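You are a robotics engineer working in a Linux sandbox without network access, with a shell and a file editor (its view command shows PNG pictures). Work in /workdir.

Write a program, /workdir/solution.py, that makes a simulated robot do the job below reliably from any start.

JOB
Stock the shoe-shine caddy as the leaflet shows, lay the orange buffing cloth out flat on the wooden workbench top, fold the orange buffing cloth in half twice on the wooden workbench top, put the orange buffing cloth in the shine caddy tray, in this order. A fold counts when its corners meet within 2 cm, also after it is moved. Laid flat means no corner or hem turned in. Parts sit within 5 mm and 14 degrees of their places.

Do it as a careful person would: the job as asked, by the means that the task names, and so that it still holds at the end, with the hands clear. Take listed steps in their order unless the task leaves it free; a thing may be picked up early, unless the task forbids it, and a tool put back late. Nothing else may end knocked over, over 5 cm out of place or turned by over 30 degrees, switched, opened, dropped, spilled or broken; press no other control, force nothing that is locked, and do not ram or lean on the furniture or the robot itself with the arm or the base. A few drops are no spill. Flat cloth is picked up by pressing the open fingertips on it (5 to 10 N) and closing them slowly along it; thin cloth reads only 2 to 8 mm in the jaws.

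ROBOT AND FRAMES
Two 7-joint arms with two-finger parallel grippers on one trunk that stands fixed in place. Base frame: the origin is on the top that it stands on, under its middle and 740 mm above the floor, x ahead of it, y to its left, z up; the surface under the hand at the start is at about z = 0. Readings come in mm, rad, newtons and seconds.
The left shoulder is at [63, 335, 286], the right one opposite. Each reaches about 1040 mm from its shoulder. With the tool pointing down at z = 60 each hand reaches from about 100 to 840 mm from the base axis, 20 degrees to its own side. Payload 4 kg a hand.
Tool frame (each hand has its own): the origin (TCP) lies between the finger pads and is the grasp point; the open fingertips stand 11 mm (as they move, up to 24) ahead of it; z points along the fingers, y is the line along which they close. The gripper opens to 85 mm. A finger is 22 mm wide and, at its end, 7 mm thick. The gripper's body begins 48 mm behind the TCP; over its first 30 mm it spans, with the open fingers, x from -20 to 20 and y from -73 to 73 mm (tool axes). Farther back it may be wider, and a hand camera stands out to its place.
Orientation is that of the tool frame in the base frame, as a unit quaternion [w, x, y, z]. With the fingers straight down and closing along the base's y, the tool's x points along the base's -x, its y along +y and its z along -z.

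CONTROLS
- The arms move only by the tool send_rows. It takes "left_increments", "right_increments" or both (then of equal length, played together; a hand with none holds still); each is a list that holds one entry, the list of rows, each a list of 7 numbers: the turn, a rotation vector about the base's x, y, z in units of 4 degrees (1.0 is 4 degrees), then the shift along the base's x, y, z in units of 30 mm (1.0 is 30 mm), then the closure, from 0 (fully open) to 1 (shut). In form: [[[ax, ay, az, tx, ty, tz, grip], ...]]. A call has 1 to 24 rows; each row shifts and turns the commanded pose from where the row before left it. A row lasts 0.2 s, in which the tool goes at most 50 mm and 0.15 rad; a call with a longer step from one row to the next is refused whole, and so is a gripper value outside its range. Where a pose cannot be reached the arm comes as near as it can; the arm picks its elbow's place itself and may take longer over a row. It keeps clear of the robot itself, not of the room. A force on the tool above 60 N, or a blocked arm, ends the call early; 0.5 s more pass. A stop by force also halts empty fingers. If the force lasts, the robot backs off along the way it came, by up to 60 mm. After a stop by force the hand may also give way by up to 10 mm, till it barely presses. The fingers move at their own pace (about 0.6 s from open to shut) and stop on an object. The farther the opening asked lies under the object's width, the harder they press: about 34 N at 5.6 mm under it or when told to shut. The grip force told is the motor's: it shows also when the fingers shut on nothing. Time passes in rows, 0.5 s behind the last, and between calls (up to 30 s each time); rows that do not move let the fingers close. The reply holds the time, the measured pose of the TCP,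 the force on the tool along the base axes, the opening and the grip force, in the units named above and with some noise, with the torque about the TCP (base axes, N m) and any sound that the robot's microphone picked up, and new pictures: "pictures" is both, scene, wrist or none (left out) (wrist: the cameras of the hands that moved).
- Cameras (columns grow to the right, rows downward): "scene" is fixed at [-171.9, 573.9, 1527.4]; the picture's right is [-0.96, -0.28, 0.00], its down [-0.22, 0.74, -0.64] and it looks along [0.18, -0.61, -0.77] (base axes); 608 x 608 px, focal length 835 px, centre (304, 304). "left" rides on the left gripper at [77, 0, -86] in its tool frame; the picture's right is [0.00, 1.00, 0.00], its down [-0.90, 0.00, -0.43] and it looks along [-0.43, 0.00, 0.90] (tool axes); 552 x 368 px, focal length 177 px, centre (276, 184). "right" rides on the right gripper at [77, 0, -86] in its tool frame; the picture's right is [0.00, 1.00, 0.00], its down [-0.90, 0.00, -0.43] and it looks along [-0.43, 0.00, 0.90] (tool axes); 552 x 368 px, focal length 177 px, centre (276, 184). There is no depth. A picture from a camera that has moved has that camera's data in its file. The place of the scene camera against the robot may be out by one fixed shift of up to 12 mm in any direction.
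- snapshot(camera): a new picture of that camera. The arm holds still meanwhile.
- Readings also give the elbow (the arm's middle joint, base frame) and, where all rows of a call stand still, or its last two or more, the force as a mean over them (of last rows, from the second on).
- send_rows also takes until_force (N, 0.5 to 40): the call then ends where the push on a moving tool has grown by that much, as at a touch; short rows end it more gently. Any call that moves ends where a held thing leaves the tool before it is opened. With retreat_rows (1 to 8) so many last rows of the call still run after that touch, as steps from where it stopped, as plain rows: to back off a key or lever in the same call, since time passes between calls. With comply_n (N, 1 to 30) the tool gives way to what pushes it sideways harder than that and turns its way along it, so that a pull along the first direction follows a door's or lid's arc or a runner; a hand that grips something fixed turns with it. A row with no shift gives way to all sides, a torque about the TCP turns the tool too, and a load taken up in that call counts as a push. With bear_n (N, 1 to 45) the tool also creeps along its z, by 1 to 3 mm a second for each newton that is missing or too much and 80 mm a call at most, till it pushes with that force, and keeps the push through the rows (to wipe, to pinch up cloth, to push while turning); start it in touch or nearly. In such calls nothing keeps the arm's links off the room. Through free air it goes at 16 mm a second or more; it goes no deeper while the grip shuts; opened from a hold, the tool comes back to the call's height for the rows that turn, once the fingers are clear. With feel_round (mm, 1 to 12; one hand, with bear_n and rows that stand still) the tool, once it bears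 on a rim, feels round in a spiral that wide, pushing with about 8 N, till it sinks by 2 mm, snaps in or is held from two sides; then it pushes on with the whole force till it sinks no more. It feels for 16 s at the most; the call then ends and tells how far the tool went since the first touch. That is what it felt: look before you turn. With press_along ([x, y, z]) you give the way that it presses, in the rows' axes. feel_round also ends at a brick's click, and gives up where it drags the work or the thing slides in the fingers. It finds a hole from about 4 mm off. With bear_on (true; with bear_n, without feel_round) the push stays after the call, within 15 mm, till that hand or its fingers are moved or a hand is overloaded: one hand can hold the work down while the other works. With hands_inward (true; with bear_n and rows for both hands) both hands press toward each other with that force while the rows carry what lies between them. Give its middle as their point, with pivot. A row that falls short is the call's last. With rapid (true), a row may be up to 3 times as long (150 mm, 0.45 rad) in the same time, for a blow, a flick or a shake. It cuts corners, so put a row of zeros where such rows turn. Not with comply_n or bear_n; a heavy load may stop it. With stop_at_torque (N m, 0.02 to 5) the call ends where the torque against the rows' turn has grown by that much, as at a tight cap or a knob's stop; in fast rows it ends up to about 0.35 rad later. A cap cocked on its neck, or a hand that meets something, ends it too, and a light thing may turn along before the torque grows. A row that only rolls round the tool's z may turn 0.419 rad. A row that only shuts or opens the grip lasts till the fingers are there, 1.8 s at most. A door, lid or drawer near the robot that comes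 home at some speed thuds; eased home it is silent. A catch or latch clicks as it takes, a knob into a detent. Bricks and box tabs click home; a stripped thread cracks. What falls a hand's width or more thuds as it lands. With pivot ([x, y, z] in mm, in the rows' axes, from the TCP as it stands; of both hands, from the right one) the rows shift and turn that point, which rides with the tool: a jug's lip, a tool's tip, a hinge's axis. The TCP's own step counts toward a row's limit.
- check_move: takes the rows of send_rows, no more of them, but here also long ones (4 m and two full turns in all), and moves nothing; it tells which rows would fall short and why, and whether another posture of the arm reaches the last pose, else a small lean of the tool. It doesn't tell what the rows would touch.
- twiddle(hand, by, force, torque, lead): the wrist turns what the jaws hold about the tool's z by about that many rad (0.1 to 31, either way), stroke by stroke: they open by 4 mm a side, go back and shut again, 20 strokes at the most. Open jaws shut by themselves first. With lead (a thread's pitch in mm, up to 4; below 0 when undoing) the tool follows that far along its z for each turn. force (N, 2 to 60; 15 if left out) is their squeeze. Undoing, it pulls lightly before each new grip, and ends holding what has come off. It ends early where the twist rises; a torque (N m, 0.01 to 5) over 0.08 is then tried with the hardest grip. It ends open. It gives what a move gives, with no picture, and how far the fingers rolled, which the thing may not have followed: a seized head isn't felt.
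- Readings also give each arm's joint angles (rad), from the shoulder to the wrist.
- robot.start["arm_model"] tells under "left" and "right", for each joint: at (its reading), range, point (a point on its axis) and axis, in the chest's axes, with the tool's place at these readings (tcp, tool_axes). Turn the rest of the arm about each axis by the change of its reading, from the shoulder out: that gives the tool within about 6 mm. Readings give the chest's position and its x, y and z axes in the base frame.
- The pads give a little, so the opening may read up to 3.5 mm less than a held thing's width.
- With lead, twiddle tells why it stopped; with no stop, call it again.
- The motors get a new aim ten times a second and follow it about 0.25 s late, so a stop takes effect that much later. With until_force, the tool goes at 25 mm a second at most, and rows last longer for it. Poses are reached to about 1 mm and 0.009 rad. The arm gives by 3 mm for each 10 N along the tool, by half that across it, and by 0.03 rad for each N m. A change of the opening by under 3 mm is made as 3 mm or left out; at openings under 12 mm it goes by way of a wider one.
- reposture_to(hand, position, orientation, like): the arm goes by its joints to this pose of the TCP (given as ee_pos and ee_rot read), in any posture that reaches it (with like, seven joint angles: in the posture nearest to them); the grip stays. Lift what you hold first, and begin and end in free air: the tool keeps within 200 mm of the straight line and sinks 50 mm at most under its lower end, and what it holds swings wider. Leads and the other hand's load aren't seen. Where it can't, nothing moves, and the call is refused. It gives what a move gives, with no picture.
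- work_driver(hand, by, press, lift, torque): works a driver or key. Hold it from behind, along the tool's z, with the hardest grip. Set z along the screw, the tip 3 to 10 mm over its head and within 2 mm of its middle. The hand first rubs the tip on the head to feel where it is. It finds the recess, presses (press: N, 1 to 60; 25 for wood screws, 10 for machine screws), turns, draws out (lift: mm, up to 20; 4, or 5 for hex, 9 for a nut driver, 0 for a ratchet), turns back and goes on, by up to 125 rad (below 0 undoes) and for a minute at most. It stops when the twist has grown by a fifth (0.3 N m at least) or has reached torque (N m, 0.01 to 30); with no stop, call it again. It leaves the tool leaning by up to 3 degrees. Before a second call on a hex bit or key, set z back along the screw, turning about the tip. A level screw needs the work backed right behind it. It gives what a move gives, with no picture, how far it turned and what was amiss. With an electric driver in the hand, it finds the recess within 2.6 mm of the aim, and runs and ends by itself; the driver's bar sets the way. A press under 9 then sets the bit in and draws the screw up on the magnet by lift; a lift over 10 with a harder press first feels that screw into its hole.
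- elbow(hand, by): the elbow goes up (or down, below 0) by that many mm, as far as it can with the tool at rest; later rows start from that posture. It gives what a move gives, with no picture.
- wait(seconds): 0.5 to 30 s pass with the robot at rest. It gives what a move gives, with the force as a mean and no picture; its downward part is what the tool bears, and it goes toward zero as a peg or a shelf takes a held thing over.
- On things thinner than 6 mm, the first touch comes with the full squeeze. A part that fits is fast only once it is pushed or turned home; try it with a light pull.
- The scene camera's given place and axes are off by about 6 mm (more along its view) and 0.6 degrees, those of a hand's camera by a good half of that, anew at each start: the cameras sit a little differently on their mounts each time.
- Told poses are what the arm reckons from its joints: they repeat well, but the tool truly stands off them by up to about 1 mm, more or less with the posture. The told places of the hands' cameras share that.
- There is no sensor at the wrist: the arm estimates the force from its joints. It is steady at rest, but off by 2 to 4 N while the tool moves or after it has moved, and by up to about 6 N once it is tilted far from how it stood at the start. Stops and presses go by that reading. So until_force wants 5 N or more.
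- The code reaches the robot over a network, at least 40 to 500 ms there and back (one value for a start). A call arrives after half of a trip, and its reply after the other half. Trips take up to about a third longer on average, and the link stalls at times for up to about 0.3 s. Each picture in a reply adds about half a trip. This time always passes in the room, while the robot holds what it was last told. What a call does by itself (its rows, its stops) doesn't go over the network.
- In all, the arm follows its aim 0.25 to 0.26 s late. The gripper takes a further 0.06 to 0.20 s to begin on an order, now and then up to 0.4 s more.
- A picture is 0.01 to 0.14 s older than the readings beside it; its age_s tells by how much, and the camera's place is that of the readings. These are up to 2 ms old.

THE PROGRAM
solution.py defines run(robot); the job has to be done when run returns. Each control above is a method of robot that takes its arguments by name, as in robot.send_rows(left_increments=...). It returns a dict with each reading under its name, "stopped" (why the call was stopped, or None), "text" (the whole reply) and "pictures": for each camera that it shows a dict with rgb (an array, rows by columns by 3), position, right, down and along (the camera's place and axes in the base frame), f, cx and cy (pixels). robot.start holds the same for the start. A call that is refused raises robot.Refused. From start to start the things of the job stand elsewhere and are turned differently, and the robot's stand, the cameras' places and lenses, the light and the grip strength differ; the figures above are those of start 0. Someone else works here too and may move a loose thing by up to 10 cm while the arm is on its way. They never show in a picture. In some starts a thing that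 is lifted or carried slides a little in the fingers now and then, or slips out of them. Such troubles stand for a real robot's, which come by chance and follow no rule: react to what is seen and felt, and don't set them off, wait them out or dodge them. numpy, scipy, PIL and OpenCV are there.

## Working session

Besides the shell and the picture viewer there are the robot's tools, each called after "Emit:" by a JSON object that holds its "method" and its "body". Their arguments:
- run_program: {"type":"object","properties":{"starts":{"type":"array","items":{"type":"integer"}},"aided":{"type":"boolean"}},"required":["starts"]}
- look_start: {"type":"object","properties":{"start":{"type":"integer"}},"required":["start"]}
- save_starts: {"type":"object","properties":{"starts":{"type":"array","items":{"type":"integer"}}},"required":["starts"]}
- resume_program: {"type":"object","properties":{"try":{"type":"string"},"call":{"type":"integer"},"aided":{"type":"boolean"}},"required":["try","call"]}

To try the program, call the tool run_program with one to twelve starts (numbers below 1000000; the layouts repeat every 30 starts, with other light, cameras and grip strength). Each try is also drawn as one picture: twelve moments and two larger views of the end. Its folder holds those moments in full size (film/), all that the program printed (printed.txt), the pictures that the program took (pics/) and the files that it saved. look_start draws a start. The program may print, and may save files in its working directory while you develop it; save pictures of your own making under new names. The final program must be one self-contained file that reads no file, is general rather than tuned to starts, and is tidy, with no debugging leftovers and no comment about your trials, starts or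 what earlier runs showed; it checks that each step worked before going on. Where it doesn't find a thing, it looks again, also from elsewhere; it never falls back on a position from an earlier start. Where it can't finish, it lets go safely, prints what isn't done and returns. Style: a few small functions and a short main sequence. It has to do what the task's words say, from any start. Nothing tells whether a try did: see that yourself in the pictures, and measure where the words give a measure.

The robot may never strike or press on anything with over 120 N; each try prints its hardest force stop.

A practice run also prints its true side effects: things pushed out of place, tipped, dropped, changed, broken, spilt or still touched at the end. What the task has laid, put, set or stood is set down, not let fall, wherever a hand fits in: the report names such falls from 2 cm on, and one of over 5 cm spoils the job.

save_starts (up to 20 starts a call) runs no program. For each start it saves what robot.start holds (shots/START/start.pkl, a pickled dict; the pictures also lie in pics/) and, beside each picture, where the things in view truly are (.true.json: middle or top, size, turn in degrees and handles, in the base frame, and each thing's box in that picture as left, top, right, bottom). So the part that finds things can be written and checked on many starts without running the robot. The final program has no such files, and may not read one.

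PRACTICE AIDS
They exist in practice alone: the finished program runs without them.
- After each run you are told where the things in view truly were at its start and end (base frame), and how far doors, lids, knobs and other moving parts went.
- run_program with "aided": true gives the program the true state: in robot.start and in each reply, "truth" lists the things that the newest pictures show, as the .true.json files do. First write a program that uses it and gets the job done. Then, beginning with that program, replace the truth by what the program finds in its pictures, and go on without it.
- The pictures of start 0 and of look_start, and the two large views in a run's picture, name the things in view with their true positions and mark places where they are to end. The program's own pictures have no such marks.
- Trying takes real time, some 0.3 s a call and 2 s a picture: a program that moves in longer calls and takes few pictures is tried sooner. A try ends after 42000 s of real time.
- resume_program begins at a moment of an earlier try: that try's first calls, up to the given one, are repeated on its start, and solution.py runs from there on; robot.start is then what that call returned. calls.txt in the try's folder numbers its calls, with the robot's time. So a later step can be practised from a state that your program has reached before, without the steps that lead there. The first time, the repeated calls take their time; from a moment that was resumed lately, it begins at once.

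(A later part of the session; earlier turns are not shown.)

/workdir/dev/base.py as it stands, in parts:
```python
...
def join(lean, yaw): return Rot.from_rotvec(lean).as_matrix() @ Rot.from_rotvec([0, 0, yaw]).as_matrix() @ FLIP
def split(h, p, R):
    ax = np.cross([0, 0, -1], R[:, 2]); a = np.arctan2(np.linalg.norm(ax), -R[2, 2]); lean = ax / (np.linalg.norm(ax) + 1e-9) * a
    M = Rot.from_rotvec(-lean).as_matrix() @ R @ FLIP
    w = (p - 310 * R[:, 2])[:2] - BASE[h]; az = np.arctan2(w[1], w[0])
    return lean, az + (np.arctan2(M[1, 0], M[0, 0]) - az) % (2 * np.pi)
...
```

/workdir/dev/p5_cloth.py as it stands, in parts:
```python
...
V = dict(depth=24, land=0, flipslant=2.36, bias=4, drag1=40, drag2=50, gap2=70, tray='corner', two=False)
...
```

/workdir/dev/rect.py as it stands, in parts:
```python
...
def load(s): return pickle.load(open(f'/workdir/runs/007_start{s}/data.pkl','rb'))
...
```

```bash
cd /workdir; cat dev/p0_head.py dev/p1_view.py dev/p2_arm.py
```

```text
"""Stocks the shoe-shine caddy, then lays the buffing cloth flat, folds it twice and puts it in the tray.

Lengths are in mm and angles in rad, in the robot's base frame unless a name says otherwise.
"""
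from contextlib import suppress
from itertools import combinations, permutations, product, takewhile

import cv2
import numpy as np
from scipy import ndimage
from scipy.spatial.transform import Rotation

UP = np.array([0.0, 0.0, 1.0])
EDGE_STRENGTH = 0.5
OPEN = 85.0
UPPER_ARM, FOREARM, HAND = 421.0, 314.0, 310.0


# ---------------------------------------------------------------- geometry and pictures

def unit(v):
    v = np.asarray(v, float)
    return v / np.maximum(np.linalg.norm(v, axis=-1, keepdims=True), 1e-9)


def dot(a, b):
    return (a * b).sum(-1)


def arccos(value):
    return np.arccos(np.clip(value, -1, 1))


def wrapped(angle):
    return (angle + np.pi) % (2 * np.pi) - np.pi


def times(lengths, vectors):
    return np.asarray(lengths, float)[..., None] * vectors


def turn(rotvec):
    shape = np.shape(rotvec)
    return Rotation.from_rotvec(np.reshape(rotvec, (-1, 3))).as_matrix().reshape(shape + (3,))


def between(a, b):
    """The turn from axes a to axes b, as a rotation vector."""
    return Rotation.from_matrix(b @ a.T).as_rotvec()


def heading(angle):
    return np.stack([np.cos(angle), np.sin(angle), np.zeros(np.shape(angle))], -1)


def bearing(v):
    return np.arctan2(v[..., 1], v[..., 0])


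def at_height(point, z):
    return np.array([point[0], point[1], z], float)


class Frame:
    """A place on the bench: an origin and a turn about the vertical."""

    def __init__(self, x, y, yaw):
        self.origin, self.yaw, self.axes = np.array([x, y, 0.0]), yaw, turn(UP * yaw)

    def world(self, local):
        return np.asarray(local, float) @ self.axes.T + self.origin

    def local(self, world):
        return (np.asarray(world, float) - self.origin) @ self.axes


class View:
    """A hand camera's picture. The mount is the camera's shift and turn against its told place."""

    def __init__(self, picture, pos, rot, gap, mount):
        self.picture, self.pos, self.rot, self.gap, self.f = picture, pos, rot, gap, picture['f']
        self.middle = np.array([picture['cx'], picture['cy']]) - 0.5
        self.remount(mount)
        self.tones, self.edges = tones(picture['rgb']), edge_image(picture['rgb'])
        self.lines = cv2.GaussianBlur(cv2.morphologyEx(self.edges[..., 1], cv2.MORPH_TOPHAT, np.ones((7, 7))), (0, 0), 0.5)
        self.free = np.zeros(self.tones.shape[:2], np.float32)
        self.free[3:int(self.project(pos + rot @ [23, 0, -48])[1]), 3:-3] = 1
        finger = [(x * half, gap / 2 + y, z) for x in (-1, 1) for half, ys, z in
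                  ((12, (-1, 9), tip_ahead(gap) + 1), (14, (-2, 18), tip_ahead(gap) - 36), (20, (-15, 40), -50)) for y in ys]
        for side in (-1, 1):
            corners = self.project(pos + np.multiply(finger, [1, side, 1]) @ rot.T)
            cv2.fillConvexPoly(self.free, cv2.convexHull(corners.round().astype(np.int32)), 0)

    def remount(self, mount):
        told = np.array([self.picture[name] for name in ('right', 'down', 'along')], float)
        self.axes, self.eye = turn(mount[3:]) @ told, self.picture['position'] + mount[:3] @ told

    def project(self, points):
        d = (np.asarray(points, float) - self.eye) @ self.axes.T
        return self.middle + self.f * d[..., :2] / np.maximum(d[..., 2:], 1.0)

    def at(self, image, points):
        return sample(image, self.project(points))

    def sees(self, points):
        return self.at(self.free, points) > 0.9

    def drawn(self, edges, shown=True):
        """The pixels of edge points and of their neighbours along the edge, and which of them can be seen."""
        return self.project(np.stack([edges[:, 0], edges[:, 0] + edges[:, 1]], 1)), self.sees(edges[:, 0]) & shown


def sample(image, pixels):
    """The image's values at the pixels (any array of column, row pairs); zero outside it."""
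    flat = np.asarray(pixels, np.float32).reshape(-1, 2)
    padded = np.resize(flat, (len(flat) // 1024 + 1, 1024, 2))
    values = cv2.remap(image, padded, None, cv2.INTER_LINEAR)
    return values.reshape(-1, *image.shape[2:])[:len(flat)].reshape(pixels.shape[:-1] + image.shape[2:])


def line(a, b, count):
    """Points along a straight edge, each with its direction."""
    a, b = np.array(a, float), np.array(b, float)
    share = (np.arange(count)[:, None] + 0.5) / count
    return np.stack([a + share * (b - a), np.tile(unit(b - a), (count, 1))], 1)


def circle(centre, radius, count):
    """Points round a level circle, each with its direction."""
    angle = np.arange(count) * 2 * np.pi / count
    out = np.stack([np.cos(angle), np.sin(angle), 0 * angle], 1)
    return np.stack([centre + radius * out, np.cross(UP, out)], 1)


def placed(edges, axes, origin):
    moved = edges @ axes.T
    moved[:, 0] += origin
    return moved


def nearest_edges(image, pixels, normals, reach):
    """How far along each normal the clearest edge lies (in a grey image: the clearest line), and how strong it is."""
    steps = np.arange(-reach - 1, reach + 1.01, 0.5)
    along = normals[:, ::-1] * [1, -1]
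    lines = pixels[:, None] + steps[:, None] * normals[:, None]
    profile = sum(sample(image, lines + side * along[:, None]) for side in (-1, 0, 1)) / 3
    slope = profile[:, 1:-1] if image.ndim == 2 else np.linalg.norm(profile[:, 2:] - profile[:, :-2], axis=-1)
    peak = (slope[:, 1:-1] >= slope[:, :-2]) & (slope[:, 1:-1] >= slope[:, 2:])
    merit = slope[:, 1:-1] * peak * np.exp(-0.7 * (steps[2:-2] / reach) ** 2)
    rows, best = np.arange(len(pixels)), merit.argmax(1) + 1
    before, top, after = slope[rows, best - 1], slope[rows, best], slope[rows, best + 1]
    shift = np.clip(0.25 * (before - after) / np.minimum(before - 2 * top + after, -1e-6), -0.5, 0.5)
    return steps[best + 1] + shift, top * (merit.max(1) > 0)


def fit_edges(outline, guess, spread, images, reaches):
    """Moves a model till its outline lies on the edges in the images.

    outline(x) gives the model as drawn in each image. Returns x and the share of the outline that is borne out.
    """
    guess, spread = np.array(guess, float), np.array(spread, float)
    x = guess.copy()
    for reach in reaches:
        drawn = outline(x)
        normals = [unit(ends[:, 1] - ends[:, 0])[:, ::-1] * [1, -1] for ends, _ in drawn]
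        found = [nearest_edges(image, ends[:, 0], normal, reach)
                 for image, (ends, _), normal in zip(images, drawn, normals)]
        offset, strength = np.concatenate(found, axis=1)
        seen, normals = np.concatenate([seen for _, seen in drawn]), np.concatenate(normals)

        def across(state):
            return (np.concatenate([ends[:, 0] for ends, _ in outline(state)]) * normals).sum(1)

        now = across(x)
        slopes = np.stack([(across(x + 0.01 * step) - now) / 0.01 for step in np.diag(spread)], 1)
        trust, step = seen * np.clip(strength / EDGE_STRENGTH, 0, 1) ** 2, np.zeros(len(x))
        for _ in range(5):
            weight = trust / (1 + ((offset - slopes @ step) / (0.25 * reach)) ** 2)
            step = np.linalg.solve(slopes.T @ (slopes * weight[:, None]) + 4 * np.eye(len(x)),
                                   slopes.T @ (weight * offset) - 4 * (x - guess) / spread)
        x = x + step * spread
    agreed = trust * np.exp(-(offset - slopes @ step) ** 2)
    return x, agreed.sum() / max(seen.sum(), 1)


def edge_image(rgb):
    """A smoothed picture in which edges in the shade count nearly as much as those in the light."""
    return cv2.GaussianBlur(np.sqrt(rgb.astype(np.float32) + 10), (0, 0), 0.6)



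def tones(rgb):
    """How red, how yellow, how light and how rosy each pixel is."""
    red, green, blue = cv2.split(np.log(cv2.GaussianBlur(rgb.astype(np.float32), (0, 0), 0.6) + 6))
    return np.dstack([red - green, green - blue, red, red - 1.6 * green + 0.6 * blue])


# ---------------------------------------------------------------- arms

HOVER = 310.0
RESTS = {'left': (60, 15, 430, 0.6), 'right': (290, -480, 390, 2.5)}
LEANS = np.r_[[0 * UP], 0.22 * heading(np.arange(6) * np.pi / 3), 0.46 * heading((np.arange(8) + 0.5) * np.pi / 4)]


class Unfinished(Exception):
    """A step of the job could not be done."""


def pointing(yaw, pitch=0.0):
    """Tool axes with the fingers down and the camera behind them as seen along yaw.

    A pitch above zero swings the fingers away from the camera's side.
    """
    return turn(times(yaw, UP)) @ turn(times(pitch, [0, -1, 0])) @ np.diag([-1.0, 1.0, -1.0])


def tip_ahead(gap):
    """How far the fingertips stand ahead of the TCP."""
    return 24 - 13 * (gap / OPEN) ** 2.4


def hand_balls(gap):
    """Balls (x, y, z, radius in the tool frame) that fill the hand."""
    finger = [(x, 3.5, z, 3.7) for x in (-7.5, 7.5) for z in (-3.7, -15)]
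    finger += [(0, 7, -33, 12), (0, 13, -50, 15), (0, 11, -73, 20)]
    fingers = [(x, side * (gap / 2 + y), tip_ahead(gap) + z, r) for x, y, z, r in finger for side in (-1, 1)]
    body = [(0, 0, -88, 40), (0, 0, -130, 43), (0, 0, -190, 48), (0, 0, -250, 48), (0, 0, -HAND, 56), (50, 0, -105, 18),
            (86, 0, -102, 26), (52, 26, -165, 27), (52, -26, -165, 27), (-48, 0, -118, 20)]
    return np.array(fingers + body, float)


class Hand:
    """One arm, with its latest readings. Methods that take a pose also take arrays of poses."""

    def __init__(self, robot, side):
        model = robot.start['arm_model'][side]
        self.robot, self.side, self.sense = robot, side, model['axis'][0][2]
        self.shoulder = robot.start['chest position'] + at_height(model['point'][0], 0)
        self.mount, self.rest = np.zeros(6), (np.array(RESTS[side][:3], float), pointing(RESTS[side][3]))
        self.read(robot.start)
        self.opening = OPEN

    def read(self, reply):
        self.pos = np.array(reply[self.side + '_ee_pos'], float)
        self.rot = Rotation.from_quat(np.roll(reply[self.side + '_ee_rot'], -1)).as_matrix()
        self.gap, self.force = reply[self.side + '_finger_gap'], np.array(reply[self.side + '_contact_force'], float)
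        self.joints = reply[self.side + '_joint angles']

    def raise_elbow(self):
        """Brings an elbow that has strayed to the side back to the top."""
        if abs(self.joints[2]) > 0.22:
            with suppress(self.robot.Refused):
                self.read(self.robot.elbow(hand=self.side, by=60))

    def look(self):
        return View(self.robot.snapshot(camera=self.side)['pictures'][self.side], self.pos, self.rot, self.gap, self.mount)

    def posture(self, pos, rot):
        """The elbow, the joint angles and the room left to the arm's limits, with the elbow at its highest."""
        out = pos - HAND * rot[..., 2] - self.shoulder
        span, azimuth = np.linalg.norm(out, axis=-1), bearing(out)
        shoulder = arccos(out[..., 2] / span) - arccos((UPPER_ARM ** 2 + span ** 2 - FOREARM ** 2) / (2 * UPPER_ARM * span))
        upper = times(np.sin(shoulder), heading(azimuth)) + times(np.cos(shoulder), UP)
        fore, across = unit(out - UPPER_ARM * upper), heading(azimuth + np.pi / 2)
        hinge = np.cross(fore, rot[..., 2])
        swivel = np.arctan2(dot(hinge, np.cross(across, fore)), dot(hinge, across))
        bend, twist = arccos(dot(fore, rot[..., 2])), np.arctan2(dot(hinge, rot[..., 0]), -dot(hinge, rot[..., 1]))
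        inward, sideways = bend * np.cos(swivel), bend * np.sin(swivel)
        sideways = np.sign(sideways) * np.maximum(abs(sideways) - 0.3, 0)  # the elbow takes up a small sideways bend
        flip = np.where(-inward > abs(sideways), -1, 1)
        roll = np.arctan2(flip * sideways, flip * inward)
        twist = wrapped(twist + swivel - roll)
        angles = np.min([2.04 - bend, 3.05 - abs(twist), shoulder + 0.45], axis=0)
        joints = [azimuth, shoulder, 0 * span, arccos(dot(upper, fore)), roll, flip * bend, twist]
        return self.shoulder + UPPER_ARM * upper, np.stack(joints, -1), np.min([span - 243, 730 - span, 150 * angles], axis=0)

    def balls(self, pos, rot, gap):
        """The centres and the radii of balls that fill the hand and the arm."""
        hand, elbow, wrist = hand_balls(gap), self.posture(pos, rot)[0], pos - HAND * rot[..., 2]
        arm = [wrist + k / 4 * (elbow - wrist) for k in (1, 2, 3, 4)] + [elbow + k / 5 * (self.shoulder - elbow) for k in (1, 2, 3)]
        centres = hand[:, :3] @ np.swapaxes(rot, -1, -2) + pos[..., None, :]
        return np.concatenate([centres, np.stack(arm, -2)], -2), np.r_[hand[:, 3], [56] * len(arm)]

    def room(self, pos, rot, gap, solids):
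        """The least room that a pose leaves, to the arm's limits or to the solids."""
        return np.minimum(self.posture(pos, rot)[2], clearance(*self.balls(pos, rot, gap), solids))

    def eased(self, point, rot, solids, ahead=0.0, gap=OPEN):
        """The pose that puts the place so far ahead of the TCP on the point, leant to gain room; and that room."""
        rots = turn(LEANS) @ rot[..., None, :, :]
        room = self.room(point[..., None, :] - ahead * rots[..., 2], rots, gap, solids)
        best = (np.minimum(room, 25) - 20 * np.linalg.norm(LEANS, axis=1)).argmax(-1)[..., None]
        rot = np.take_along_axis(rots, best[..., None, None], -3)[..., 0, :, :]
        return point - ahead * rot[..., 2], rot, np.take_along_axis(room, best, -1)[..., 0]

    def at_rest(self):
        return Solid(self.rest[0] + 180 * UP, [85, 0, 205])

    def way(self, start, goal, shares):
        """Poses on the straight way; the turn about the vertical goes the way round that the wrist can follow."""
        ends = []
        for pos, rot in (start, goal):
            lean = unit(np.cross(-UP, rot[:, 2])) * arccos(-rot[2, 2])
            about = np.pi + self.posture(pos, rot)[1][[0, 6]].sum()
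            ends.append(np.r_[pos, lean, about + wrapped(bearing(-turn(-lean) @ rot[:, 0]) - about)])
        states = ends[0] + np.outer(shares, ends[1] - ends[0])
        return list(zip(states[:, :3], turn(states[:, 3:6]) @ pointing(states[:, 6])))


def rows_for(paths, openings):
    return {hand.side + '_increments': [[
        [*np.degrees(between(a[1], b[1])) / 4, *(b[0] - a[0]) / 30, float(np.clip(1 - opening / OPEN, 0, 1))]
        for a, b, opening in zip([(hand.pos, hand.rot)] + path, path, openings[hand])]] for hand, path in paths.items()}


def send(paths, openings, **options):
    """Plays one pose and one opening a row. Returns False if the hands did not get to the end."""
    hands = list(paths)
    for first in range(0, len(paths[hands[0]]), 24):
        part, opening = ({hand: rows[hand][first:first + 24] for hand in hands} for rows in (paths, openings))
        reply = hands[0].robot.send_rows(**rows_for(part, opening), **options)
        for hand in hands:
            hand.read(reply)
            hand.opening = opening[hand][-1]
        if reply['stopped'] or any(np.linalg.norm(hand.pos - part[hand][-1][0]) > 12
                                   or np.linalg.norm(between(hand.rot, part[hand][-1][1])) > 0.09 for hand in hands):
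            return False
    return True


def paths_through(goals, step, angle):
    paths = {hand: [(hand.pos, hand.rot)] for hand in goals[0]}
    for goal in goals:
        rows = 1
        for hand, path in paths.items():
            fine = hand.way(path[-1], goal[hand], np.linspace(0, 1, 11))
            rows = max(rows, np.linalg.norm(fine[-1][0] - fine[0][0]) / step,
                       10 * max(np.linalg.norm(between(a[1], b[1])) for a, b in zip(fine, fine[1:])) / angle)
        for hand, path in paths.items():
            path += hand.way(path[-1], goal[hand], np.linspace(0, 1, int(np.ceil(rows)) + 1)[1:])
    return {hand: path[1:] for hand, path in paths.items()}


def move(*goals, step=42, angle=0.125, **options):
    """Takes the hands through the goals, each a dict of hand to pose. Returns whether they got there."""
    paths = paths_through(goals, step, angle)
    return send(paths, {hand: [hand.opening] * len(path) for hand, path in paths.items()}, **options)


def can_move(*goals):
    paths = paths_through(goals, 1000, 1.5)
    robot = next(iter(paths)).robot
    try:
        reply = robot.check_move(**rows_for(paths, {hand: [hand.opening] * len(path) for hand, path in paths.items()}))
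    except robot.Refused:
        return False
    return 'would fall short' not in reply['text']


def grip(hands, opening, rows=1, **options):
    """Brings the fingers to an opening."""
    return send({hand: [(hand.pos, hand.rot)] * rows for hand in hands},
                {hand: np.linspace(hand.opening, opening, rows + 1)[1:] for hand in hands}, **options)


def shift(hands, by, **options):
    return move({hand: (hand.pos + by, hand.rot) for hand in hands}, **options)


def rise(hands, solids):
    low = [hand for hand in hands if hand.pos[2] < HOVER - 10]
    return not low or move({hand: hand.eased(at_height(hand.pos, HOVER), hand.rot, solids, gap=hand.opening)[:2] for hand in low})


def swing(hand, pos, rot):
    """Goes to a pose high over the bench and takes up the posture with the elbow at its highest."""
    like = hand.posture(pos, rot)[1] * np.where(np.arange(7) % 2, 1, hand.sense)
    try:
        hand.read(hand.robot.reposture_to(hand=hand.side, position=pos.tolist(), like=like.tolist(),
                                          orientation=np.roll(Rotation.from_matrix(rot).as_quat(), 1).tolist()))
    except hand.robot.Refused:
        return can_move({hand: (pos, rot)}) and move({hand: (pos, rot)})
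    return np.linalg.norm(hand.pos - pos) < 6


def stand_by(hand):
    """Takes a hand out of the way, to its own side."""
    return np.linalg.norm(hand.pos - hand.rest[0]) < 20 or swing(hand, *hand.rest)


def poses_along(hand, poses):
    """The places and the axes of the tool at short steps along a way."""
    steps = [step for a, b in zip(poses, poses[1:]) for step in hand.way(a, b, np.linspace(0, 1, 13))]
    return tuple(np.array(values) for values in zip(*steps))


def travel(hand, pose, solids, high=False):
    """Takes a hand to a pose, over whatever stands between. By the high way the arm also takes up its best posture."""
    for up in () if high else (0, 60, 130):
        way = [(at_height(pos, max(hand.pos[2], pose[0][2]) + up), rot) for pos, rot in ((hand.pos, hand.rot), pose)]
        goals = [{hand: step} for step in way + [pose]]
        if hand.room(*poses_along(hand, way), hand.opening, solids).min() > 12 and can_move(*goals):
            return move(*goals)
    over = [hand.eased(at_height(pos, max(pos[2], HOVER)), rot, solids)[:2] for pos, rot in ((hand.pos, hand.rot), pose)]
    return move({hand: over[0]}) and swing(hand, *over[1]) and move({hand: pose})


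def look_from(hand, point, yaw, solids, high=False):
    hand.opening = OPEN
    travel(hand, hand.eased(point, pointing(yaw), solids)[:2], solids, high)
    return hand.look()


class Solid:
    """A box, or a cylinder about its own z whose half sizes are (radius, 0, half its length)."""

    def __init__(self, centre, half, axes=np.eye(3)):
        self.centre, self.half, self.axes = np.array(centre, float), np.array(half, float), axes

    def distance(self, points):
        x, y, z = np.abs(np.tensordot(self.axes, points - self.centre, (0, -1)))
        x, y = (np.hypot(x, y), 0 * y - 1e3) if self.half[1] == 0 else (x, y)
        x, y, z = x - self.half[0], y - self.half[1], z - self.half[2]
        outside = np.sqrt(np.maximum(x, 0) ** 2 + np.maximum(y, 0) ** 2 + np.maximum(z, 0) ** 2)
        return outside + np.minimum(np.maximum(np.maximum(x, y), z), 0)


def clearance(centres, radii, solids):
    return np.min([(solid.distance(centres) - radii).min(-1) for solid in solids], axis=0)


def apart(a, b):
    """The room between two arms, each given by its balls."""
    (centres_a, radii_a), (centres_b, radii_b) = ((centres[..., radii > 10, :], radii[radii > 10]) for centres, radii in (a, b))
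    distance = np.linalg.norm(centres_a[..., None, :] - centres_b[..., None, :, :], axis=-1)
    return (distance - radii_a[:, None] - radii_b).min((-1, -2))


def robot_solids(hands):
    """The mast between the arms, and the arms' pedestals."""
    mast = [Solid([0, 0, 48], [50, 0, 48]), Solid([-18, 0, 106], [88, 30, 16]),
            Solid([-106, 0, 500], [20, 0, 410], turn([0, -0.265, 0]))]
    return mast + [Solid(at_height(hand.shoulder, 170), [48, 0, 170]) for hand in hands]
```

```bash
cd /workdir; for s in 0 1 2 3; do echo "== $s"; cat runs/042_start$s/log.txt | cut -c1-210 | head -70; done
```

```text
== 0
leaflet 61 seen (477, -375, -105) expected (479, -376, -105) true [479, -377] -105.0
  ! 77.9 stopped in row 1 (right hand): the held thing left the tool; the commanded pose is now the measured one
leaflet 91 seen (475, -385, -104) expected (491, -705, -90) true [479, -385] -105.0
leaflet 122 seen (447, -676, -98) expected (491, -705, -90) true [448, -679] -98.0
  ! 136.0 stopped in row 3 (right hand): the held thing left the tool; the commanded pose is now the measured one
leaflet 148 seen (463, -691, -101) expected (491, -705, -98) true [465, -694] -100.0
1 h t157 share 0.19 | open 0.22 top 74 [89, 149, 82, 116] 
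  carry t185 l lane [-330, 458] 90 m 26 gaps [2.0]
  ! 192.4 left hand short: row 1
2 d t217 share 0.40 | open 0.44 top 39 [173, 244, 186, 230] 
  carry t237 lr lane [-330, 428] 90 m 72 False 0 26 -0.6 0.7853981633974483 gaps [2.7, 6.8]
  ! 245.1 left hand short: row 1
3 s t272 share 0.49 | open 0.52 top 35 [222, 150, 283, 306] 
  carry t297 rl lane [-330, 168] -90 m 263 False 0 26 1.4 0.7853981633974483 gaps [2.4, 2.4]
  ! 305.3 right hand short: row 1
4 s t334 share 0.87 sides [288, 317, 283, 262] blunt [12, 29, 10, 2] rag 19 | open 0.9 top 29 [285, 281, 244, 300] [18, 5, 1, 4]
  wipe r 3 [10, -32, 4] [30, -22, 18] [12, -20, 2] gap 72.1
  wipe r 2 [40, -8, 1] [40, -8, 1] [-16, -1, 1] gap 81.6
  wipe r 1 [6, 13, 5] [5, 14, 5] [2, 11, 6] gap 72.4
  wipe l 0 [-6, 0, 11] [-3, -1, 12] [-48, -2, 7] gap 71.2
5 w t412 share 0.97 sides [289, 310, 292, 310] blunt [4, 5, 2, 2] rag 4 | open 0.99 top 10 [295, 313, 292, 312] [7, 6, 1, 6]
  carry t435 rl lane [-330, 223] -90 m 141 gaps [2.0, 0.9]
6 f1 t462 share 0.49 sides [144, 314, 146, 315] blunt [5, 10, 8, 1] rag 7 | open 0.51 top 16 [[-150, -149, 1], [-133, -155, 8], [-125, 158, 1], [-111, 146, 1]] spread [18, 19]
  carry t483 rl lane [-255, 298] 0 m 26 gaps [4.4, 3.2]
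7 f2 t507 share 0.25 sides [151, 142, 172, 155] blunt [10, 2, 8, 14] rag 11 | open 0.27 top 24 [[-124, 72, 1], [-124, 66, 11], [-99, 72, 2], [-137, 27, 12]] spread 60
  carry t531 r lane [-60, 96] 135 m 37 gaps [5.3]
  ! 540.6 right hand short: row 1
8 f3 t561 share 0.22 sides [153, 255, 100, 135] blunt [7, 22, 21, 8] rag 14 | open 0.24 top 66 [[-75, 117, 19], [-80, 120, 36], [60, 8, 20], [-67, 78, 19]] spread 179
  carry t579 r lane [-330, 138] -90 m 19 gaps [5.6]
  ! 590.2 right hand short: row 1
9 d t610 share 0.18 | open 0.2 top 38 [17, 53, 81, 39] 
  carry t628 r lane [-330, 458] 90 m 116 gaps [7.1]
10 d t652 share 0.21 | open 0.23 top 38 [20, 202, 138, 65] 
  carry t671 r lane [-330, 138] -90 m 88 gaps [3.2]
11 d t700 share 0.31 | open 0.33 top 39 [81, 195, 145, 200] 
  carry t724 rl lane [-330, 168] -90 m 35 False 0 26 -0.6 0.7853981633974483 gaps [2.4, 4.1]
  ! 732.7 right hand short: row 1
12 s t764 share 0.40 | open 0.43 top 42 [291, 231, 174, 307] 
  carry t792 lr lane [-330, 428] 90 m 212 False 0 26 1.0 0.7853981633974483 gaps [2.4, 3.2]
13 s t827 share 0.72 | open 0.74 top 30 [279, 305, 127, 288] 
  carry t854 rl lane [-330, 168] -90 m 95 False 0 26 -0.1 0.7853981633974483 gaps [3.2, 3.2]
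  ! 862.0 right hand short: row 1
14 s t892 share 0.71 | open 0.73 top 22 [279, 312, 123, 291] 
  ! refused reposture_to it found no way there; nothing moved
  carry t918 lr lane [-330, 428] 90 m 177 False 0 26 1.1 0.7853981633974483 gaps [2.4, 3.6]
  ! 925.9 left hand short: row 1
  ! 926.9 right hand short: row 1
15 s t953 share 0.71 | open 0.74 top 26 [268, 306, 146, 280] 
  carry t976 lr lane [-330, 428] 90 m 158 False 0 26 0.4 0.7853981633974483 gaps [2.7, 1.5]
  ! 983.6 left hand short: row 1
16 s t1008 share 0.86 sides [314, 265, 278, 285] blunt [10, 9, 18, 18] rag 17 | open 0.88 top 27 [225, 273, 270, 309] [3, 5, 21, 1]
  wipe r 1 [40, 10, 5] [39, 9, 5] [-12, 6, 2] gap 72.4
  wipe r 2 [-2, 10, 21] [-1, 10, 21] [-42, 18, 19] gap 72.8
17 w t1045 share 0.89 sides [301, 269, 312, 278] blunt [8, 4, 29, 21] rag 23 | open 0.92 top 19 [226, 282, 278, 303] [2, 2, 19, 1]
  wipe r 1 [56, -10, 2] [56, -10, 2] [-9, -18, 6] gap 82.5
  wipe l 2 [0, 20, 19] [1, 21, 19] [-8, 18, 13] gap 72.4
18 w t1106 share 0.92 sides [305, 267, 314, 289] blunt [9, 5, 23, 4] rag 18 | open 0.94 top 19 [232, 285, 282, 309] [3, 6, 13, 1]
  carry t1128 lr lane [-330, 428] 90 m 197 True 0 18 1.0 1.57 gaps [5.3, 2.4]
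  ! 1137.4 right hand short: row 1
19 F t1167 share 0.81 sides [272, 275, 269, 287] blunt [7, 10, 6, 13] rag 10 | open 0.83 top 37 [275, 236, 260, 243] [9, 22, 37, 4]
  wipe r 3 [31, 8, 4] [31, 8, 4] [-32, -2, 3] gap 72.4
  wipe r 2 [27, 8, 39] [27, 8, 40] [-34, 17, 43] gap 72.4
  wipe l 1 [27, 58, 21] [27, 58, 21] [27, 59, 21] gap 72.1
20 w t1230 share 0.81 sides [278, 292, 253, 282] blunt [2, 7, 19, 11] rag 16 | open 0.84 top 43 [273, 243, 270, 262] [10, 21, 43, 3]
  carry t1264 rl lane [-330, 168] -90 m 197 False 0 18 0.8 0.7853981633974483 gaps [2.4, 2.4]
  ! 1270.3 right hand short: row 1
   ^^^^^^^^^^^^^^^^^^^^^^^^^^^^^^^^^^^^^^^^^^^^^^^^^^^^^^^^^^^^^^^^^^^^^
  File "solution.py", line 1522, in call
    if s.t > LIMIT[0]: LIMIT[0] = 1e9; raise Unfinished('dev time limit')
                                       ^^^^^^^^^^^^^^^^^^^^^^^^^^^^^^^^^^
== 1
leaflet 61 seen (497, -374, -95) expected (499, -375, -95) true [500, -375] -94.0
leaflet 91 seen (473, -696, -95) expected (489, -706, -90) true [478, -697] -95.0
1 h t96 share 0.19 | open 0.23 top 70 [92, 154, 104, 103] 
  carry t113 r lane [-330, 458] 90 m 31 gaps [2.3]
2 d t137 share 0.30 | open 0.32 top 46 [9, 168, 121, 280] 
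  carry t165 lr lane [-330, 428] 90 m 12 False 0 26 -1.0 0.7853981633974483 gaps [4.0, 2.9]
  ! 173.1 left hand short: row 1
3 s t205 share 0.47 | open 0.49 top 39 [132, 257, 134, 309] 
  carry t223 lr lane [-330, 428] 90 m 230 False 0 26 1.0 0.7853981633974483 gaps [2.3, 9.5]
4 s t253 share 0.85 sides [313, 247, 301, 266] blunt [14, 9, 5, 6] rag 14 | open 0.87 top 28 [281, 311, 261, 278] [2, 1, 1, 1]
  wipe l 1 [8, 4, 1] [8, 4, 1] [-21, 3, 1] gap 72.4
  ! 298.6 stopped in row 3 (right hand): the held thing left the tool; the commanded pose is now the measured one
  wipe r 3 [15, -27, 1] [15, -29, 1] [-42, -34, 1] gap 71.3
  wipe r 0 [-5, 67, 1] [-4, 67, 1] [-5, 67, 2] gap 72.7
5 w t323 share 0.87 sides [312, 261, 308, 260] blunt [5, 7, 10, 9] rag 20 | open 0.88 top 27 [288, 315, 275, 273] [2, 1, 1, 1]
  carry t349 lr lane [-330, 428] 90 m 222 True 0 18 0.9 1.57 gaps [1.3, 2.3]
  ! 354.8 left hand short: row 1
  ! 355.7 right hand short: row 1
6 F t382 share 0.83 sides [310, 240, 294, 275] blunt [7, 12, 7, 1] rag 15 | open 0.85 top 28 [264, 309, 194, 314] [2, 27, 17, 1]
  wipe r 3 [6, -3, 1] [6, -3, 1] [-35, -3, 1] gap 72.4
  wipe r 2 [-10, 41, 18] [-10, 41, 18] [-71, 7, 12] gap 72.0
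  wipe r 1 [37, 73, 13] [37, 73, 13] [37, 73, 13] gap 71.6
7 w t444 share 0.88 sides [315, 263, 275, 284] blunt [9, 6, 5, 4] rag 29 | open 0.89 top 21 [288, 276, 290, 316] [1, 13, 12, 1]
  carry t464 rl lane [-330, 168] -90 m 275 False 1 25 1.4 0.7853981633974483 gaps [2.3, 2.3]
8 s t500 share 0.91 sides [275, 315, 275, 299] blunt [5, 5, 9, 5] rag 7 | open 0.92 top 19 [284, 313, 272, 300] [11, 14, 11, 1]
  wipe l 3 [-2, -2, 1] [-6, 2, 1] [-22, 0, 1] gap 72.4
  wipe l 0 [-8, -23, 10] [-7, -23, 10] [-30, -24, 5] gap 72.0
9 w t548 share 0.96 sides [309, 289, 309, 285] blunt [1, 5, 5, 7] rag 5 | open 0.98 top 14 [289, 310, 288, 313] [5, 14, 11, 1]
10 t t587 share 0.97 sides [312, 288, 307, 292] blunt [5, 6, 2, 2] rag 4 | open 1.0 top 11 [291, 311, 288, 312] [5, 10, 11, 1]
  carry t609 lr lane [-330, 373] 90 m 142 gaps [2.3, 2.9]
11 f1 t634 share 0.49 sides [141, 316, 143, 324] blunt [13, 3, 7, 10] rag 9 | open 0.5 top 21 [[-118, 169, 9], [-130, 158, 1], [-120, -158, 1], [-132, -144, 1]] spread [18, 18]
  carry t650 r lane [-230, 298] 0 m 50 gaps [2.9]
12 f2 t667 share 0.27 sides [200, 151, 149, 147] blunt [19, 9, 7, 7] rag 14 | open 0.28 top 35 [[-122, -59, 12], [-126, -54, 3], [-157, -46, 1], [-108, -63, 1]] spread 52
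  carry t695 r lane [60, -24] -45 m 31 gaps [3.2]
  ! 701.7 right hand short: row 1
13 f3 t720 share 0.26 sides [197, 91, 187, 221] blunt [11, 2, 22, 15] rag 12 | open 0.28 top 69 [[58, -19, 27], [54, -23, 25], [66, -43, 19], [-33, 197, 1]] spread 260
  carry t735 r lane [-330, 138] -90 m 9 gaps [4.3]
  ! 745.4 right hand short: row 1
14 d t764 share 0.28 | open 0.32 top 41 [11, 218, 96, 221] 
  carry t793 rl lane [-330, 168] -90 m 32 False 0 26 -0.8 0.7853981633974483 gaps [2.0, 5.6]
15 s t830 share 0.40 | open 0.42 top 35 [9, 277, 205, 256] 
  carry t850 lr lane [-330, 428] 90 m 121 False 0 26 -0.0 0.7853981633974483 gaps [5.9, 2.9]
  ! 857.8 left hand short: row 1
16 s t884 share 0.44 | open 0.48 top 45 [46, 263, 272, 302] 
  carry t909 rl lane [-330, 168] -90 m 131 False 0 26 0.2 0.7853981633974483 gaps [2.9, 2.3]
17 s t944 share 0.83 sides [260, 286, 290, 268] blunt [8, 12, 6, 3] rag 21 | open 0.86 top 29 [278, 283, 261, 305] [3, 29, 3, 9]
  wipe r 2 [-25, 27, 3] [-29, 26, 2] [-60, 38, 1] gap 71.6
  wipe r 1 [14, 26, 28] [14, 26, 28] [-24, 26, 26] gap 72.4
  wipe l 3 [9, -10, 11] [11, -11, 12] [-2, -9, 8] gap 72.0
18 w t997 share 0.96 sides [310, 286, 311, 289] blunt [4, 6, 5, 2] rag 5 | open 0.98 top 26 [279, 303, 292, 315] [3, 26, 1, 8]
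19 t t1039 share 0.97 sides [309, 291, 311, 287] blunt [3, 5, 5, 2] rag 4 | open 0.98 top 21 [284, 309, 291, 314] [5, 21, 1, 8]
  carry t1063 lr lane [-330, 373] 90 m 142 gaps [2.3, 2.3]
20 f1 t1095 share 0.50 sides [157, 293, 156, 299] blunt [5, 2, 3, 4] rag 4 | open 0.5 top 16 [[-134, 151, 3], [-134, -143, 1], [-140, -146, 7], [-143, 146, 10]] spread [9, 12]
  carry t1113 r lane [-230, 298] 0 m 50 gaps [2.9]
21 f2 t1129 share 0.26 sides [167, 161, 159, 142] blunt [13, 6, 5, 13] rag 12 | open 0.27 top 35 [[-139, -63, 1], [-102, -54, 15], [-86, -84, 12], [-117, -59, 28]] spread 58
  carry t1163 r lane [62, 36] 0 m 44 gaps [6.5]
  ! 1168.9 right hand short: row 1
22 f3 t1182 share 0.17 sides [161, 90, 150, 120] blunt [5, 11, 5, 5] rag 18 | open 0.2 top 62 [[-65, -39, 19], [-38, -23, 22], [-46, 12, 19], [-39, -31, 24]] spread 54
  carry t1198 r lane [-330, 458] 90 m 15 gaps [2.0]
  ! 1207.9 right hand short: row 1
23 d t1228 share 0.16 | open 0.18 top 50 [15, 48, 25, 55] 
  carry t1248 r lane [-330, 458] 90 m 34 gaps [2.9]
24 d t1274 share 0.34 | open 0.37 top 31 [159, 143, 183, 127] 
  carry t1299 rl lane [-330, 168] -90 m 9 False 0 26 -0.7 0.7853981633974483 gaps [2.9, 3.2]
  reply = hands[0].robot.send_rows(**rows_for(part, opening), **options)
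  File "solution.py", line 1522, in call
    if s.t > LIMIT[0]: LIMIT[0] = 1e9; raise Unfinished('dev time limit')
                                       ^^^^^^^^^^^^^^^^^^^^^^^^^^^^^^^^^^
<run_path>.Unfinished: dev time limit

== 2
leaflet 63 seen (512, -211, -31) expected (513, -210, -30) true [514, -210] -30.0
leaflet 93 seen (775, -427, -43) expected (775, -434, -45) true [777, -426] -43.0
1 h t100 share 0.22 | open 0.26 top 61 [92, 160, 84, 117] 
  carry t119 l lane [-330, 458] 90 m 43 gaps [2.9]
2 d t149 share 0.38 | open 0.41 top 33 [157, 230, 141, 204] 
  carry t170 rl lane [-330, 118] -90 m 211 False 0 26 1.0 0.7853981633974483 gaps [2.9, 3.6]
  ! 177.7 left hand short: row 1
3 s t211 share 0.47 | open 0.49 top 34 [82, 274, 133, 280] 
  carry t235 rl lane [-330, 168] -90 m 165 False 0 26 0.3 0.7853981633974483 gaps [3.2, 4.7]
  ! 243.2 left hand short: row 1
4 s t273 share 0.48 | open 0.5 top 25 [90, 307, 133, 299] 
  carry t291 lr lane [-330, 478] 90 m 146 False 0 26 0.3 0.7853981633974483 gaps [2.5, 6.5]
  ! 293.0 stopped in row 6 (right hand): the held thing left the tool; the commanded pose is now the measured one
5 x t311 share 0.44 | open 0.48 top 37 [17, 275, 189, 292] 
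  carry t338 rl lane [-330, 168] -90 m 131 False 0 26 0.1 0.7853981633974483 gaps [2.5, 6.1]
6 s t374 share 0.57 | open 0.59 top 27 [39, 286, 179, 300] 
  carry t403 lr lane [-330, 428] 90 m 213 False 0 26 0.7 0.7853981633974483 gaps [2.5, 2.5]
7 s t437 share 0.81 sides [283, 270, 266, 279] blunt [5, 7, 5, 1] rag 18 | open 0.82 top 29 [254, 294, 284, 266] [1, 7, 6, 1]
  wipe r 1 [-16, 21, 7] [-17, 22, 11] [-60, 12, 7] gap 72.4
  wipe l 2 [-3, 40, 6] [-3, 40, 6] [-4, 41, 6] gap 72.4
8 w t486 share 0.85 sides [281, 290, 268, 284] blunt [6, 14, 2, 3] rag 19 | open 0.87 top 26 [272, 291, 288, 250] [13, 7, 6, 1]
  wipe r 0 [32, 15, 13] [24, 15, 9] [-43, 18, 9] gap 72.0
9 w t502 share 0.85 sides [281, 293, 269, 282] blunt [5, 10, 2, 5] rag 20 | open 0.86 top 27 [277, 290, 280, 252] [9, 6, 6, 1]
  ! 522.5 stopped in row 2 (right hand): the held thing left the tool; the commanded pose is now the measured one
  carry t522 lr lane [-330, 428] 90 m 262 True 0 25 1.5 2.36 gaps [2.9, 0.0]
10 x t534 share 0.80 sides [276, 297, 264, 259] blunt [3, 13, 5, 12] rag 44 | open 0.82 top 24 [276, 290, 282, 245] [8, 8, 18, 1]
  wipe l 3 [-3, -1, 1] [-6, 0, 1] [-55, -1, 1] gap 72.4
  wipe l 2 [-17, -39, 6] [-17, -39, 6] [-51, -38, 5] gap 72.0
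11 w t582 share 0.92 sides [269, 294, 311, 292] blunt [2, 2, 7, 1] rag 7 | open 0.92 top 18 [285, 313, 295, 254] [5, 9, 5, 1]
12 t t613 share 0.90 sides [272, 292, 305, 288] blunt [4, 1, 6, 1] rag 6 | open 0.92 top 19 [284, 311, 295, 247] [3, 9, 6, 1]
  ! 641.1 stopped in row 2 (right hand): the held thing left the tool; the commanded pose is now the measured one
  carry t641 lr lane [-330, 428] 90 m 297 False 1 18 1.6 0.7853981633974483 gaps [2.5, 0.0]
13 x t661 share 0.85 sides [278, 290, 291, 270] blunt [6, 3, 10, 3] rag 14 | open 0.87 top 20 [280, 298, 283, 249] [3, 16, 7, 1]
  wipe r 1 [6, 1, 16] [5, 3, 16] [-34, 7, 13] gap 70.9
  wipe l 2 [-20, 39, 5] [-20, 39, 5] [-66, 45, 5] gap 72.0
14 w t710 share 0.91 sides [274, 290, 317, 284] blunt [4, 3, 8, 2] rag 5 | open 0.92 top 19 [285, 312, 296, 248] [2, 13, 5, 1]
  carry t732 lr lane [-330, 428] 90 m 285 True 0 18 1.7 2.36 gaps [2.5, 0.0]
15 x t746 share 0.86 sides [274, 298, 298, 264] blunt [3, 8, 10, 7] rag 34 | open 0.87 top 20 [286, 301, 281, 251] [4, 13, 15, 1]
  wipe l 3 [-3, 5, 1] [-4, 5, 1] [-63, 3, 1] gap 72.0
  wipe l 2 [-29, -42, 6] [-29, -42, 6] [-39, -42, 6] gap 72.4
16 w t796 share 0.94 sides [284, 292, 317, 291] blunt [5, 7, 12, 1] rag 9 | open 0.95 top 21 [283, 312, 293, 261] [2, 13, 6, 1]
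  wipe r 1 [8, -3, 13] [8, -3, 14] [-5, -5, 10] gap 72.0
17 w t823 share 0.95 sides [286, 293, 320, 291] blunt [5, 6, 9, 1] rag 7 | open 0.96 top 22 [285, 314, 295, 258] [3, 10, 6, 1]
18 t t855 share 0.94 sides [284, 293, 318, 288] blunt [5, 8, 8, 2] rag 6 | open 0.95 top 19 [284, 315, 294, 253] [3, 10, 7, 1]
  ! 882.2 stopped in row 2 (right hand): the held thing left the tool; the commanded pose is now the measured one
  carry t882 lr lane [-330, 428] 90 m 322 False 1 18 1.9 0.7853981633974483 gaps [2.5, 0.0]
19 x t900 share 0.86 sides [287, 281, 302, 269] blunt [6, 10, 17, 4] rag 18 | open 0.88 top 20 [258, 294, 286, 255] [4, 13, 15, 1]
  wipe r 1 [20, 1, 13] [19, -1, 14] [-37, 7, 15] gap 71.6
  wipe l 2 [-17, 66, 8] [-17, 66, 8] [-17, 67, 8] gap 72.0
20 w t956 share 0.93 sides [279, 294, 320, 287] blunt [4, 5, 18, 1] rag 12 | open 0.95 top 19 [267, 306, 296, 253] [3, 15, 8, 1]
  wipe r 1 [24, 3, 15] [24, 3, 15] [-11, -4, 14] gap 72.0
21 w t982 share 0.94 sides [280, 296, 321, 287] blunt [5, 6, 10, 1] rag 7 | open 0.96 top 19 [280, 314, 295, 254] [3, 14, 8, 1]
22 t t1010 share 0.93 sides [278, 294, 317, 287] blunt [6, 2, 10, 1] rag 6 | open 0.94 top 18 [279, 313, 293, 253] [2, 14, 8, 1]
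  carry t1031 lr lane [-330, 478] 90 m 281 True 0 18 1.6 2.36 gaps [0.0, 3.2]
23 x t1048 share 0.89 sides [275, 273, 325, 285] blunt [7, 5, 10, 5] rag 9 | open 0.91 top 20 [265, 314, 293, 243] [8, 14, 6, 1]
  wipe l 3 [0, -5, 1] [-2, -5, 1] [-57, -3, 3] gap 71.6
  wipe r 0 [21, 56, 5] [14, 52, 3] [-26, 34, 1] gap 72.4
  wipe r 1 [46, 34, 14] [43, 29, 8] [47, 33, 14] gap 72.7
24 w t1111 share 0.96 sides [313, 286, 311, 287] blunt [6, 18, 6, 1] rag 13 | open 0.96 top 16 [259, 313, 294, 287] [1, 14, 7, 1]
  wipe r 0 [32, -2, 1] [32, -2, 1] [-43, 0, 1] gap 72.4
25 w t1128 share 0.96 sides [310, 291, 306, 285] blunt [5, 4, 6, 1] rag 4 | open 0.97 top 14 [283, 311, 293, 311] [1, 14, 7, 1]
26 t t1159 share 0.96 sides [310, 290, 308, 288] blunt [2, 3, 5, 1] rag 4 | open 0.97 top 14 [283, 311, 292, 312] [1, 14, 8, 1]
  carry t1179 lr lane [-330, 373] 90 m 134 gaps [2.5, 2.5]
27 f1 t1207 share 0.49 sides [316, 148, 314, 143] blunt [5, 9, 8, 1] rag 6 | open 0.5 top 20 [[-129, -158, 1], [-125, -158, 1], [-126, 160, 1], [-129, 156, 4]] spread [4, 6]
  carry t1230 l lane [-230, 298] 0 m 50 gaps [4.0]
28 f2 t1253 share 0.26 sides [166, 146, 169, 143] blunt [4, 3, 6, 8] rag 6 | open 0.27 top 23 [[-108, -64, 6], [-122, -50, 1], [-137, -67, 2], [-125, -64, 8]] spread 30
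  carry t1289 r lane [62, 36] 0 m 45 gaps [7.6]
  ! 1295.6 right hand short: row 1
  reply = hands[0].robot.send_rows(**rows_for(part, opening), **options)
  File "solution.py", line 1522, in call
== 3
leaflet 60 seen (439, -397, -91) expected (441, -398, -90) true [442, -398] -90.0
leaflet 89 seen (481, -703, -93) expected (489, -707, -90) true [484, -704] -92.0
1 h t94 share 0.20 | open 0.23 top 59 [74, 168, 70, 109] 
  carry t111 r lane [-330, 457] 90 m 51 gaps [4.4]
2 d t134 share 0.32 | open 0.35 top 40 [151, 234, 109, 205] 
  carry t155 lr lane [-330, 427] 90 m 156 False 0 26 0.5 0.7853981633974483 gaps [3.6, 2.3]
  ! 162.9 left hand short: row 1
3 s t188 share 0.41 | open 0.44 top 36 [96, 281, 92, 217] 
  carry t213 lr lane [-330, 427] 90 m 136 False 0 26 -0.0 0.7853981633974483 gaps [9.7, 5.7]
  ! 221.3 stopped in row 10 (right hand): the held thing left the tool; the commanded pose is now the measured one
4 s t252 share 0.27 | open 0.3 top 39 [108, 194, 42, 80] 
  carry t271 r lane [-330, 137] -90 m 175 gaps [3.6]
5 d t302 share 0.39 | open 0.41 top 38 [125, 251, 40, 199] 
  carry t328 rl lane [-330, 167] -90 m 119 False 0 26 0.2 0.7853981633974483 gaps [4.0, 4.4]
6 s t366 share 0.38 | open 0.4 top 47 [120, 195, 45, 204] 
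  carry t384 rl lane [-330, 167] -90 m 19 False 0 26 -0.2 0.7853981633974483 gaps [3.1, 3.1]
  ! 391.6 left hand short: row 1
7 s t421 share 0.61 | open 0.64 top 31 [165, 247, 246, 241] 
  carry t446 rl lane [-330, 167] -90 m 201 False 2 26 1.1 0.7853981633974483 gaps [2.3, 2.7]
8 s t487 share 0.68 | open 0.7 top 25 [136, 276, 248, 256] 
  carry t511 rl lane [-330, 167] -90 m 149 False 2 26 0.2 0.7853981633974483 gaps [3.1, 4.4]
9 s t551 share 0.66 | open 0.69 top 27 [118, 288, 233, 261] 
  carry t577 rl lane [-330, 167] -90 m 63 False 1 26 -0.6 0.7853981633974483 gaps [2.7, 4.8]
  ! 585.4 right hand short: row 1
10 s t617 share 0.68 | open 0.7 top 32 [120, 284, 244, 287] 
  carry t645 rl lane [-330, 167] -90 m 105 False 0 26 -0.2 0.7853981633974483 gaps [4.8, 3.1]
  ! 654.1 right hand short: row 1
11 s t684 share 0.61 | open 0.63 top 28 [137, 241, 252, 282] 
  carry t711 rl lane [-330, 167] -90 m 53 False 0 26 -0.6 0.7853981633974483 gaps [3.1, 7.1]
  ! 718.3 right hand short: row 1
12 s t748 share 0.53 | open 0.55 top 33 [29, 285, 224, 210] 
  carry t768 rl lane [-330, 167] -90 m 78 False 0 26 -0.4 0.7853981633974483 gaps [3.1, 4.0]
13 s t804 share 0.54 | open 0.56 top 36 [63, 291, 241, 250] 
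  carry t822 lr lane [-330, 427] 90 m 85 False 0 26 -0.4 0.7853981633974483 gaps [2.1, 2.1]
14 s t848 share 0.83 sides [301, 276, 253, 279] blunt [20, 10, 6, 6] rag 16 | open 0.84 top 22 [279, 303, 254, 265] [5, 1, 11, 17]
  wipe l 1 [14, -2, 1] [13, -1, 1] [-32, -4, 23] gap 72.0
  wipe r 2 [-2, 27, 12] [-1, 27, 13] [-9, 27, 7] gap 71.6
  wipe r 3 [31, -2, 24] [26, -2, 19] [18, 2, 18] gap 72.0
  wipe r 0 [-11, -49, 4] [-11, -49, 4] [-14, -51, 4] gap 72.9
15 w t919 share 0.93 sides [318, 289, 284, 284] blunt [15, 5, 2, 2] rag 10 | open 0.94 top 18 [284, 310, 286, 289] [4, 1, 6, 18]
  wipe l 1 [9, -5, 1] [9, -5, 1] [-17, -9, 1] gap 72.5
16 w t942 share 0.95 sides [314, 286, 300, 289] blunt [9, 3, 1, 3] rag 6 | open 0.97 top 18 [290, 310, 286, 305] [5, 1, 7, 18]
17 t t984 share 0.96 sides [309, 288, 311, 288] blunt [6, 4, 2, 5] rag 4 | open 0.97 top 14 [287, 310, 288, 308] [14, 1, 6, 14]
   ^^^^^^^^^^^^^^^^^^^^^^^^^^^^^^^^^^^^^^^^^^^^^^^^^^^^^^^^^^^^^^^^^^^^^
  File "solution.py", line 1522, in call
    if s.t > LIMIT[0]: LIMIT[0] = 1e9; raise Unfinished('dev time limit')
                                       ^^^^^^^^^^^^^^^^^^^^^^^^^^^^^^^^^^
<run_path>.Unfinished: dev time limit
```

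```bash
cd /workdir; cat > dev/summ.py <<'E'
import sys,pickle,glob,numpy as np
from itertools import combinations
run=sys.argv[1]
for d in sorted(glob.glob(f'runs/{run}_start*'),key=lambda s:int(s.split('start')[1])):
    try: D=pickle.load(open(d+'/data.pkl','rb'))[0]
    except Exception as e: print(d,e); continue
    out=[]
    for r in D:
        if r['tag']=='flat': out.append(f"{r['how']}{round(100*r['open'])}")
        elif r['tag'] in('f1','f2','f3'):
            ds=sorted(round(np.linalg.norm(a-b)) for a,b in combinations(r['K'],2)); V=r['V']
            out.append(f"[{r['tag']}@{r['t']:.0f} "+(f"{ds[0]},{ds[1]} b{V.get('bias')}" if r['tag']=='f1' else f"{ds[-1]} "+(f"g{V.get('gap2')}{'two' if V.get('two') else ''}" if r['tag']=='f2' else str(V.get('tray'))))+']')
    print(d.split('start')[1]+':',' '.join(out))
E
python3 dev/summ.py 042; grep -h '  !' runs/042_start*/log.txt | sed 's/[0-9.]\+/N/g' | sort | uniq -c | sort -rn
```

```text
0: h22 d44 s52 s90 w99 [f1@462 18,19 b4] [f2@507 60 g72two] [f3@561 179 corner] d20 d23 d33 s43 s74 s73 s74 s88 w92 w94 F83 w84
1: h23 d32 s49 s87 w88 F85 w89 s92 w98 t100 [f1@634 18,18 b4] [f2@667 52 g72] [f3@720 260 corner] d32 s42 s48 s86 w98 t98 [f1@1095 9,12 b0] [f2@1129 58 g72] [f3@1182 54 crease] d18 d37
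2: h26 d41 s49 s50 x48 s59 s82 w87 w86 x82 w92 t92 x87 w92 x87 w95 w96 t95 x88 w95 w96 t94 x91 w96 w97 t97 [f1@1207 4,6 b0] [f2@1253 30 g72]
3: h23 d35 s44 s30 d41 s40 s64 s70 s69 s70 s63 s55 s56 s84 w94 w97 t97
5: h22 d39 s43 s41 s72 s83 s90 w95 w90 F80 w80 s86 w89 w91 x88 w98 t99 [f1@1056 9,11 b4] [f2@1094 56 g72] [f3@1155 243 corner] d25 d31
8: h20 d44 s54 s94 w98 [f1@414 11,33 b4] [f2@449 50 g72two] [f3@512 34 corner] d30 d40 s45 s73 w78 w81 x77 w86 w86 s91 w96 w96 x91 w97
12: h21 d42 s45 s91 w90 t91 F96 w100 w100 x93 w95 w98 x95 w97 w98 x95 w96 x93 w99 w99 x93 w98 w98 x93 w97 w98
14: h23 d30 s37 s34 s44 s44 x43 s43 s77 w90 w90 s90 w96 w97 F73 x52 x49 s68 s80 w90 w93
16: h25 d31 s43 s56 s79 w91 w92 x88 w96 w97 t96 [f1@623 24,26 b4] [f2@653 42 g56two] [f3@698 266 corner] d35 s59 s68 s68 s82 w95 w96 x91 w97 w97 t96 x89
22: h23 d36 s41 s37 s37 s62 s60 s78 w82 s96 t98 [f1@744 20,33 b4] [f2@782 211 g56] d33 s58 x57 s89 w96 F85 w88 s94 w98 [f1@1296 6,11 b4]
26: h24 d22 d38 s48 s72 s86 w94 w94 F72 s37 d36 s74 w86 t88 t89 x81 w86 w86 s83 w88 F80 w87 s91 w96
29: h22 d32 s27 d22 d34 s49 s86 w98 t98 [f1@638 16,17 b4] [f2@706 19 g72two] [f3@763 28 crease] d17 d33 s56 s59 x58 s60 s43 x42 s90 w98
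     43   ! N right hand short: row N
     39   ! N left hand short: row N
     13   ! N stopped in row N (right hand): the held thing left the tool; the commanded pose is now the measured one
      9   ! refused reposture_to it found no way there; nothing moved
      9   ! N stopped in row N (left hand): the held thing left the tool; the commanded pose is now the measured one
      5   ! N right hand short: row N (row N: joint N at its end (N is at the shoulder); short by N mm and N rad)
      2   ! N right hand would fall short: row N (row N: joint N, N at its end (N is at the shoulder); short by N mm and N rad; another posture of the arm reaches the last pose)
      1   ! N right hand would fall short: row N (row N: the arm would meet the other arm; short by N mm and N rad; no clear posture reaches the last pose from here; it does wit
      1   ! N left hand would fall short: row N, N (row N: the arm would meet the other arm; short by N mm and N rad; another posture of the arm reaches the last pose)
      1   ! N left hand short: row N (row N: the arm would meet the other arm; short by N mm and N rad)
```

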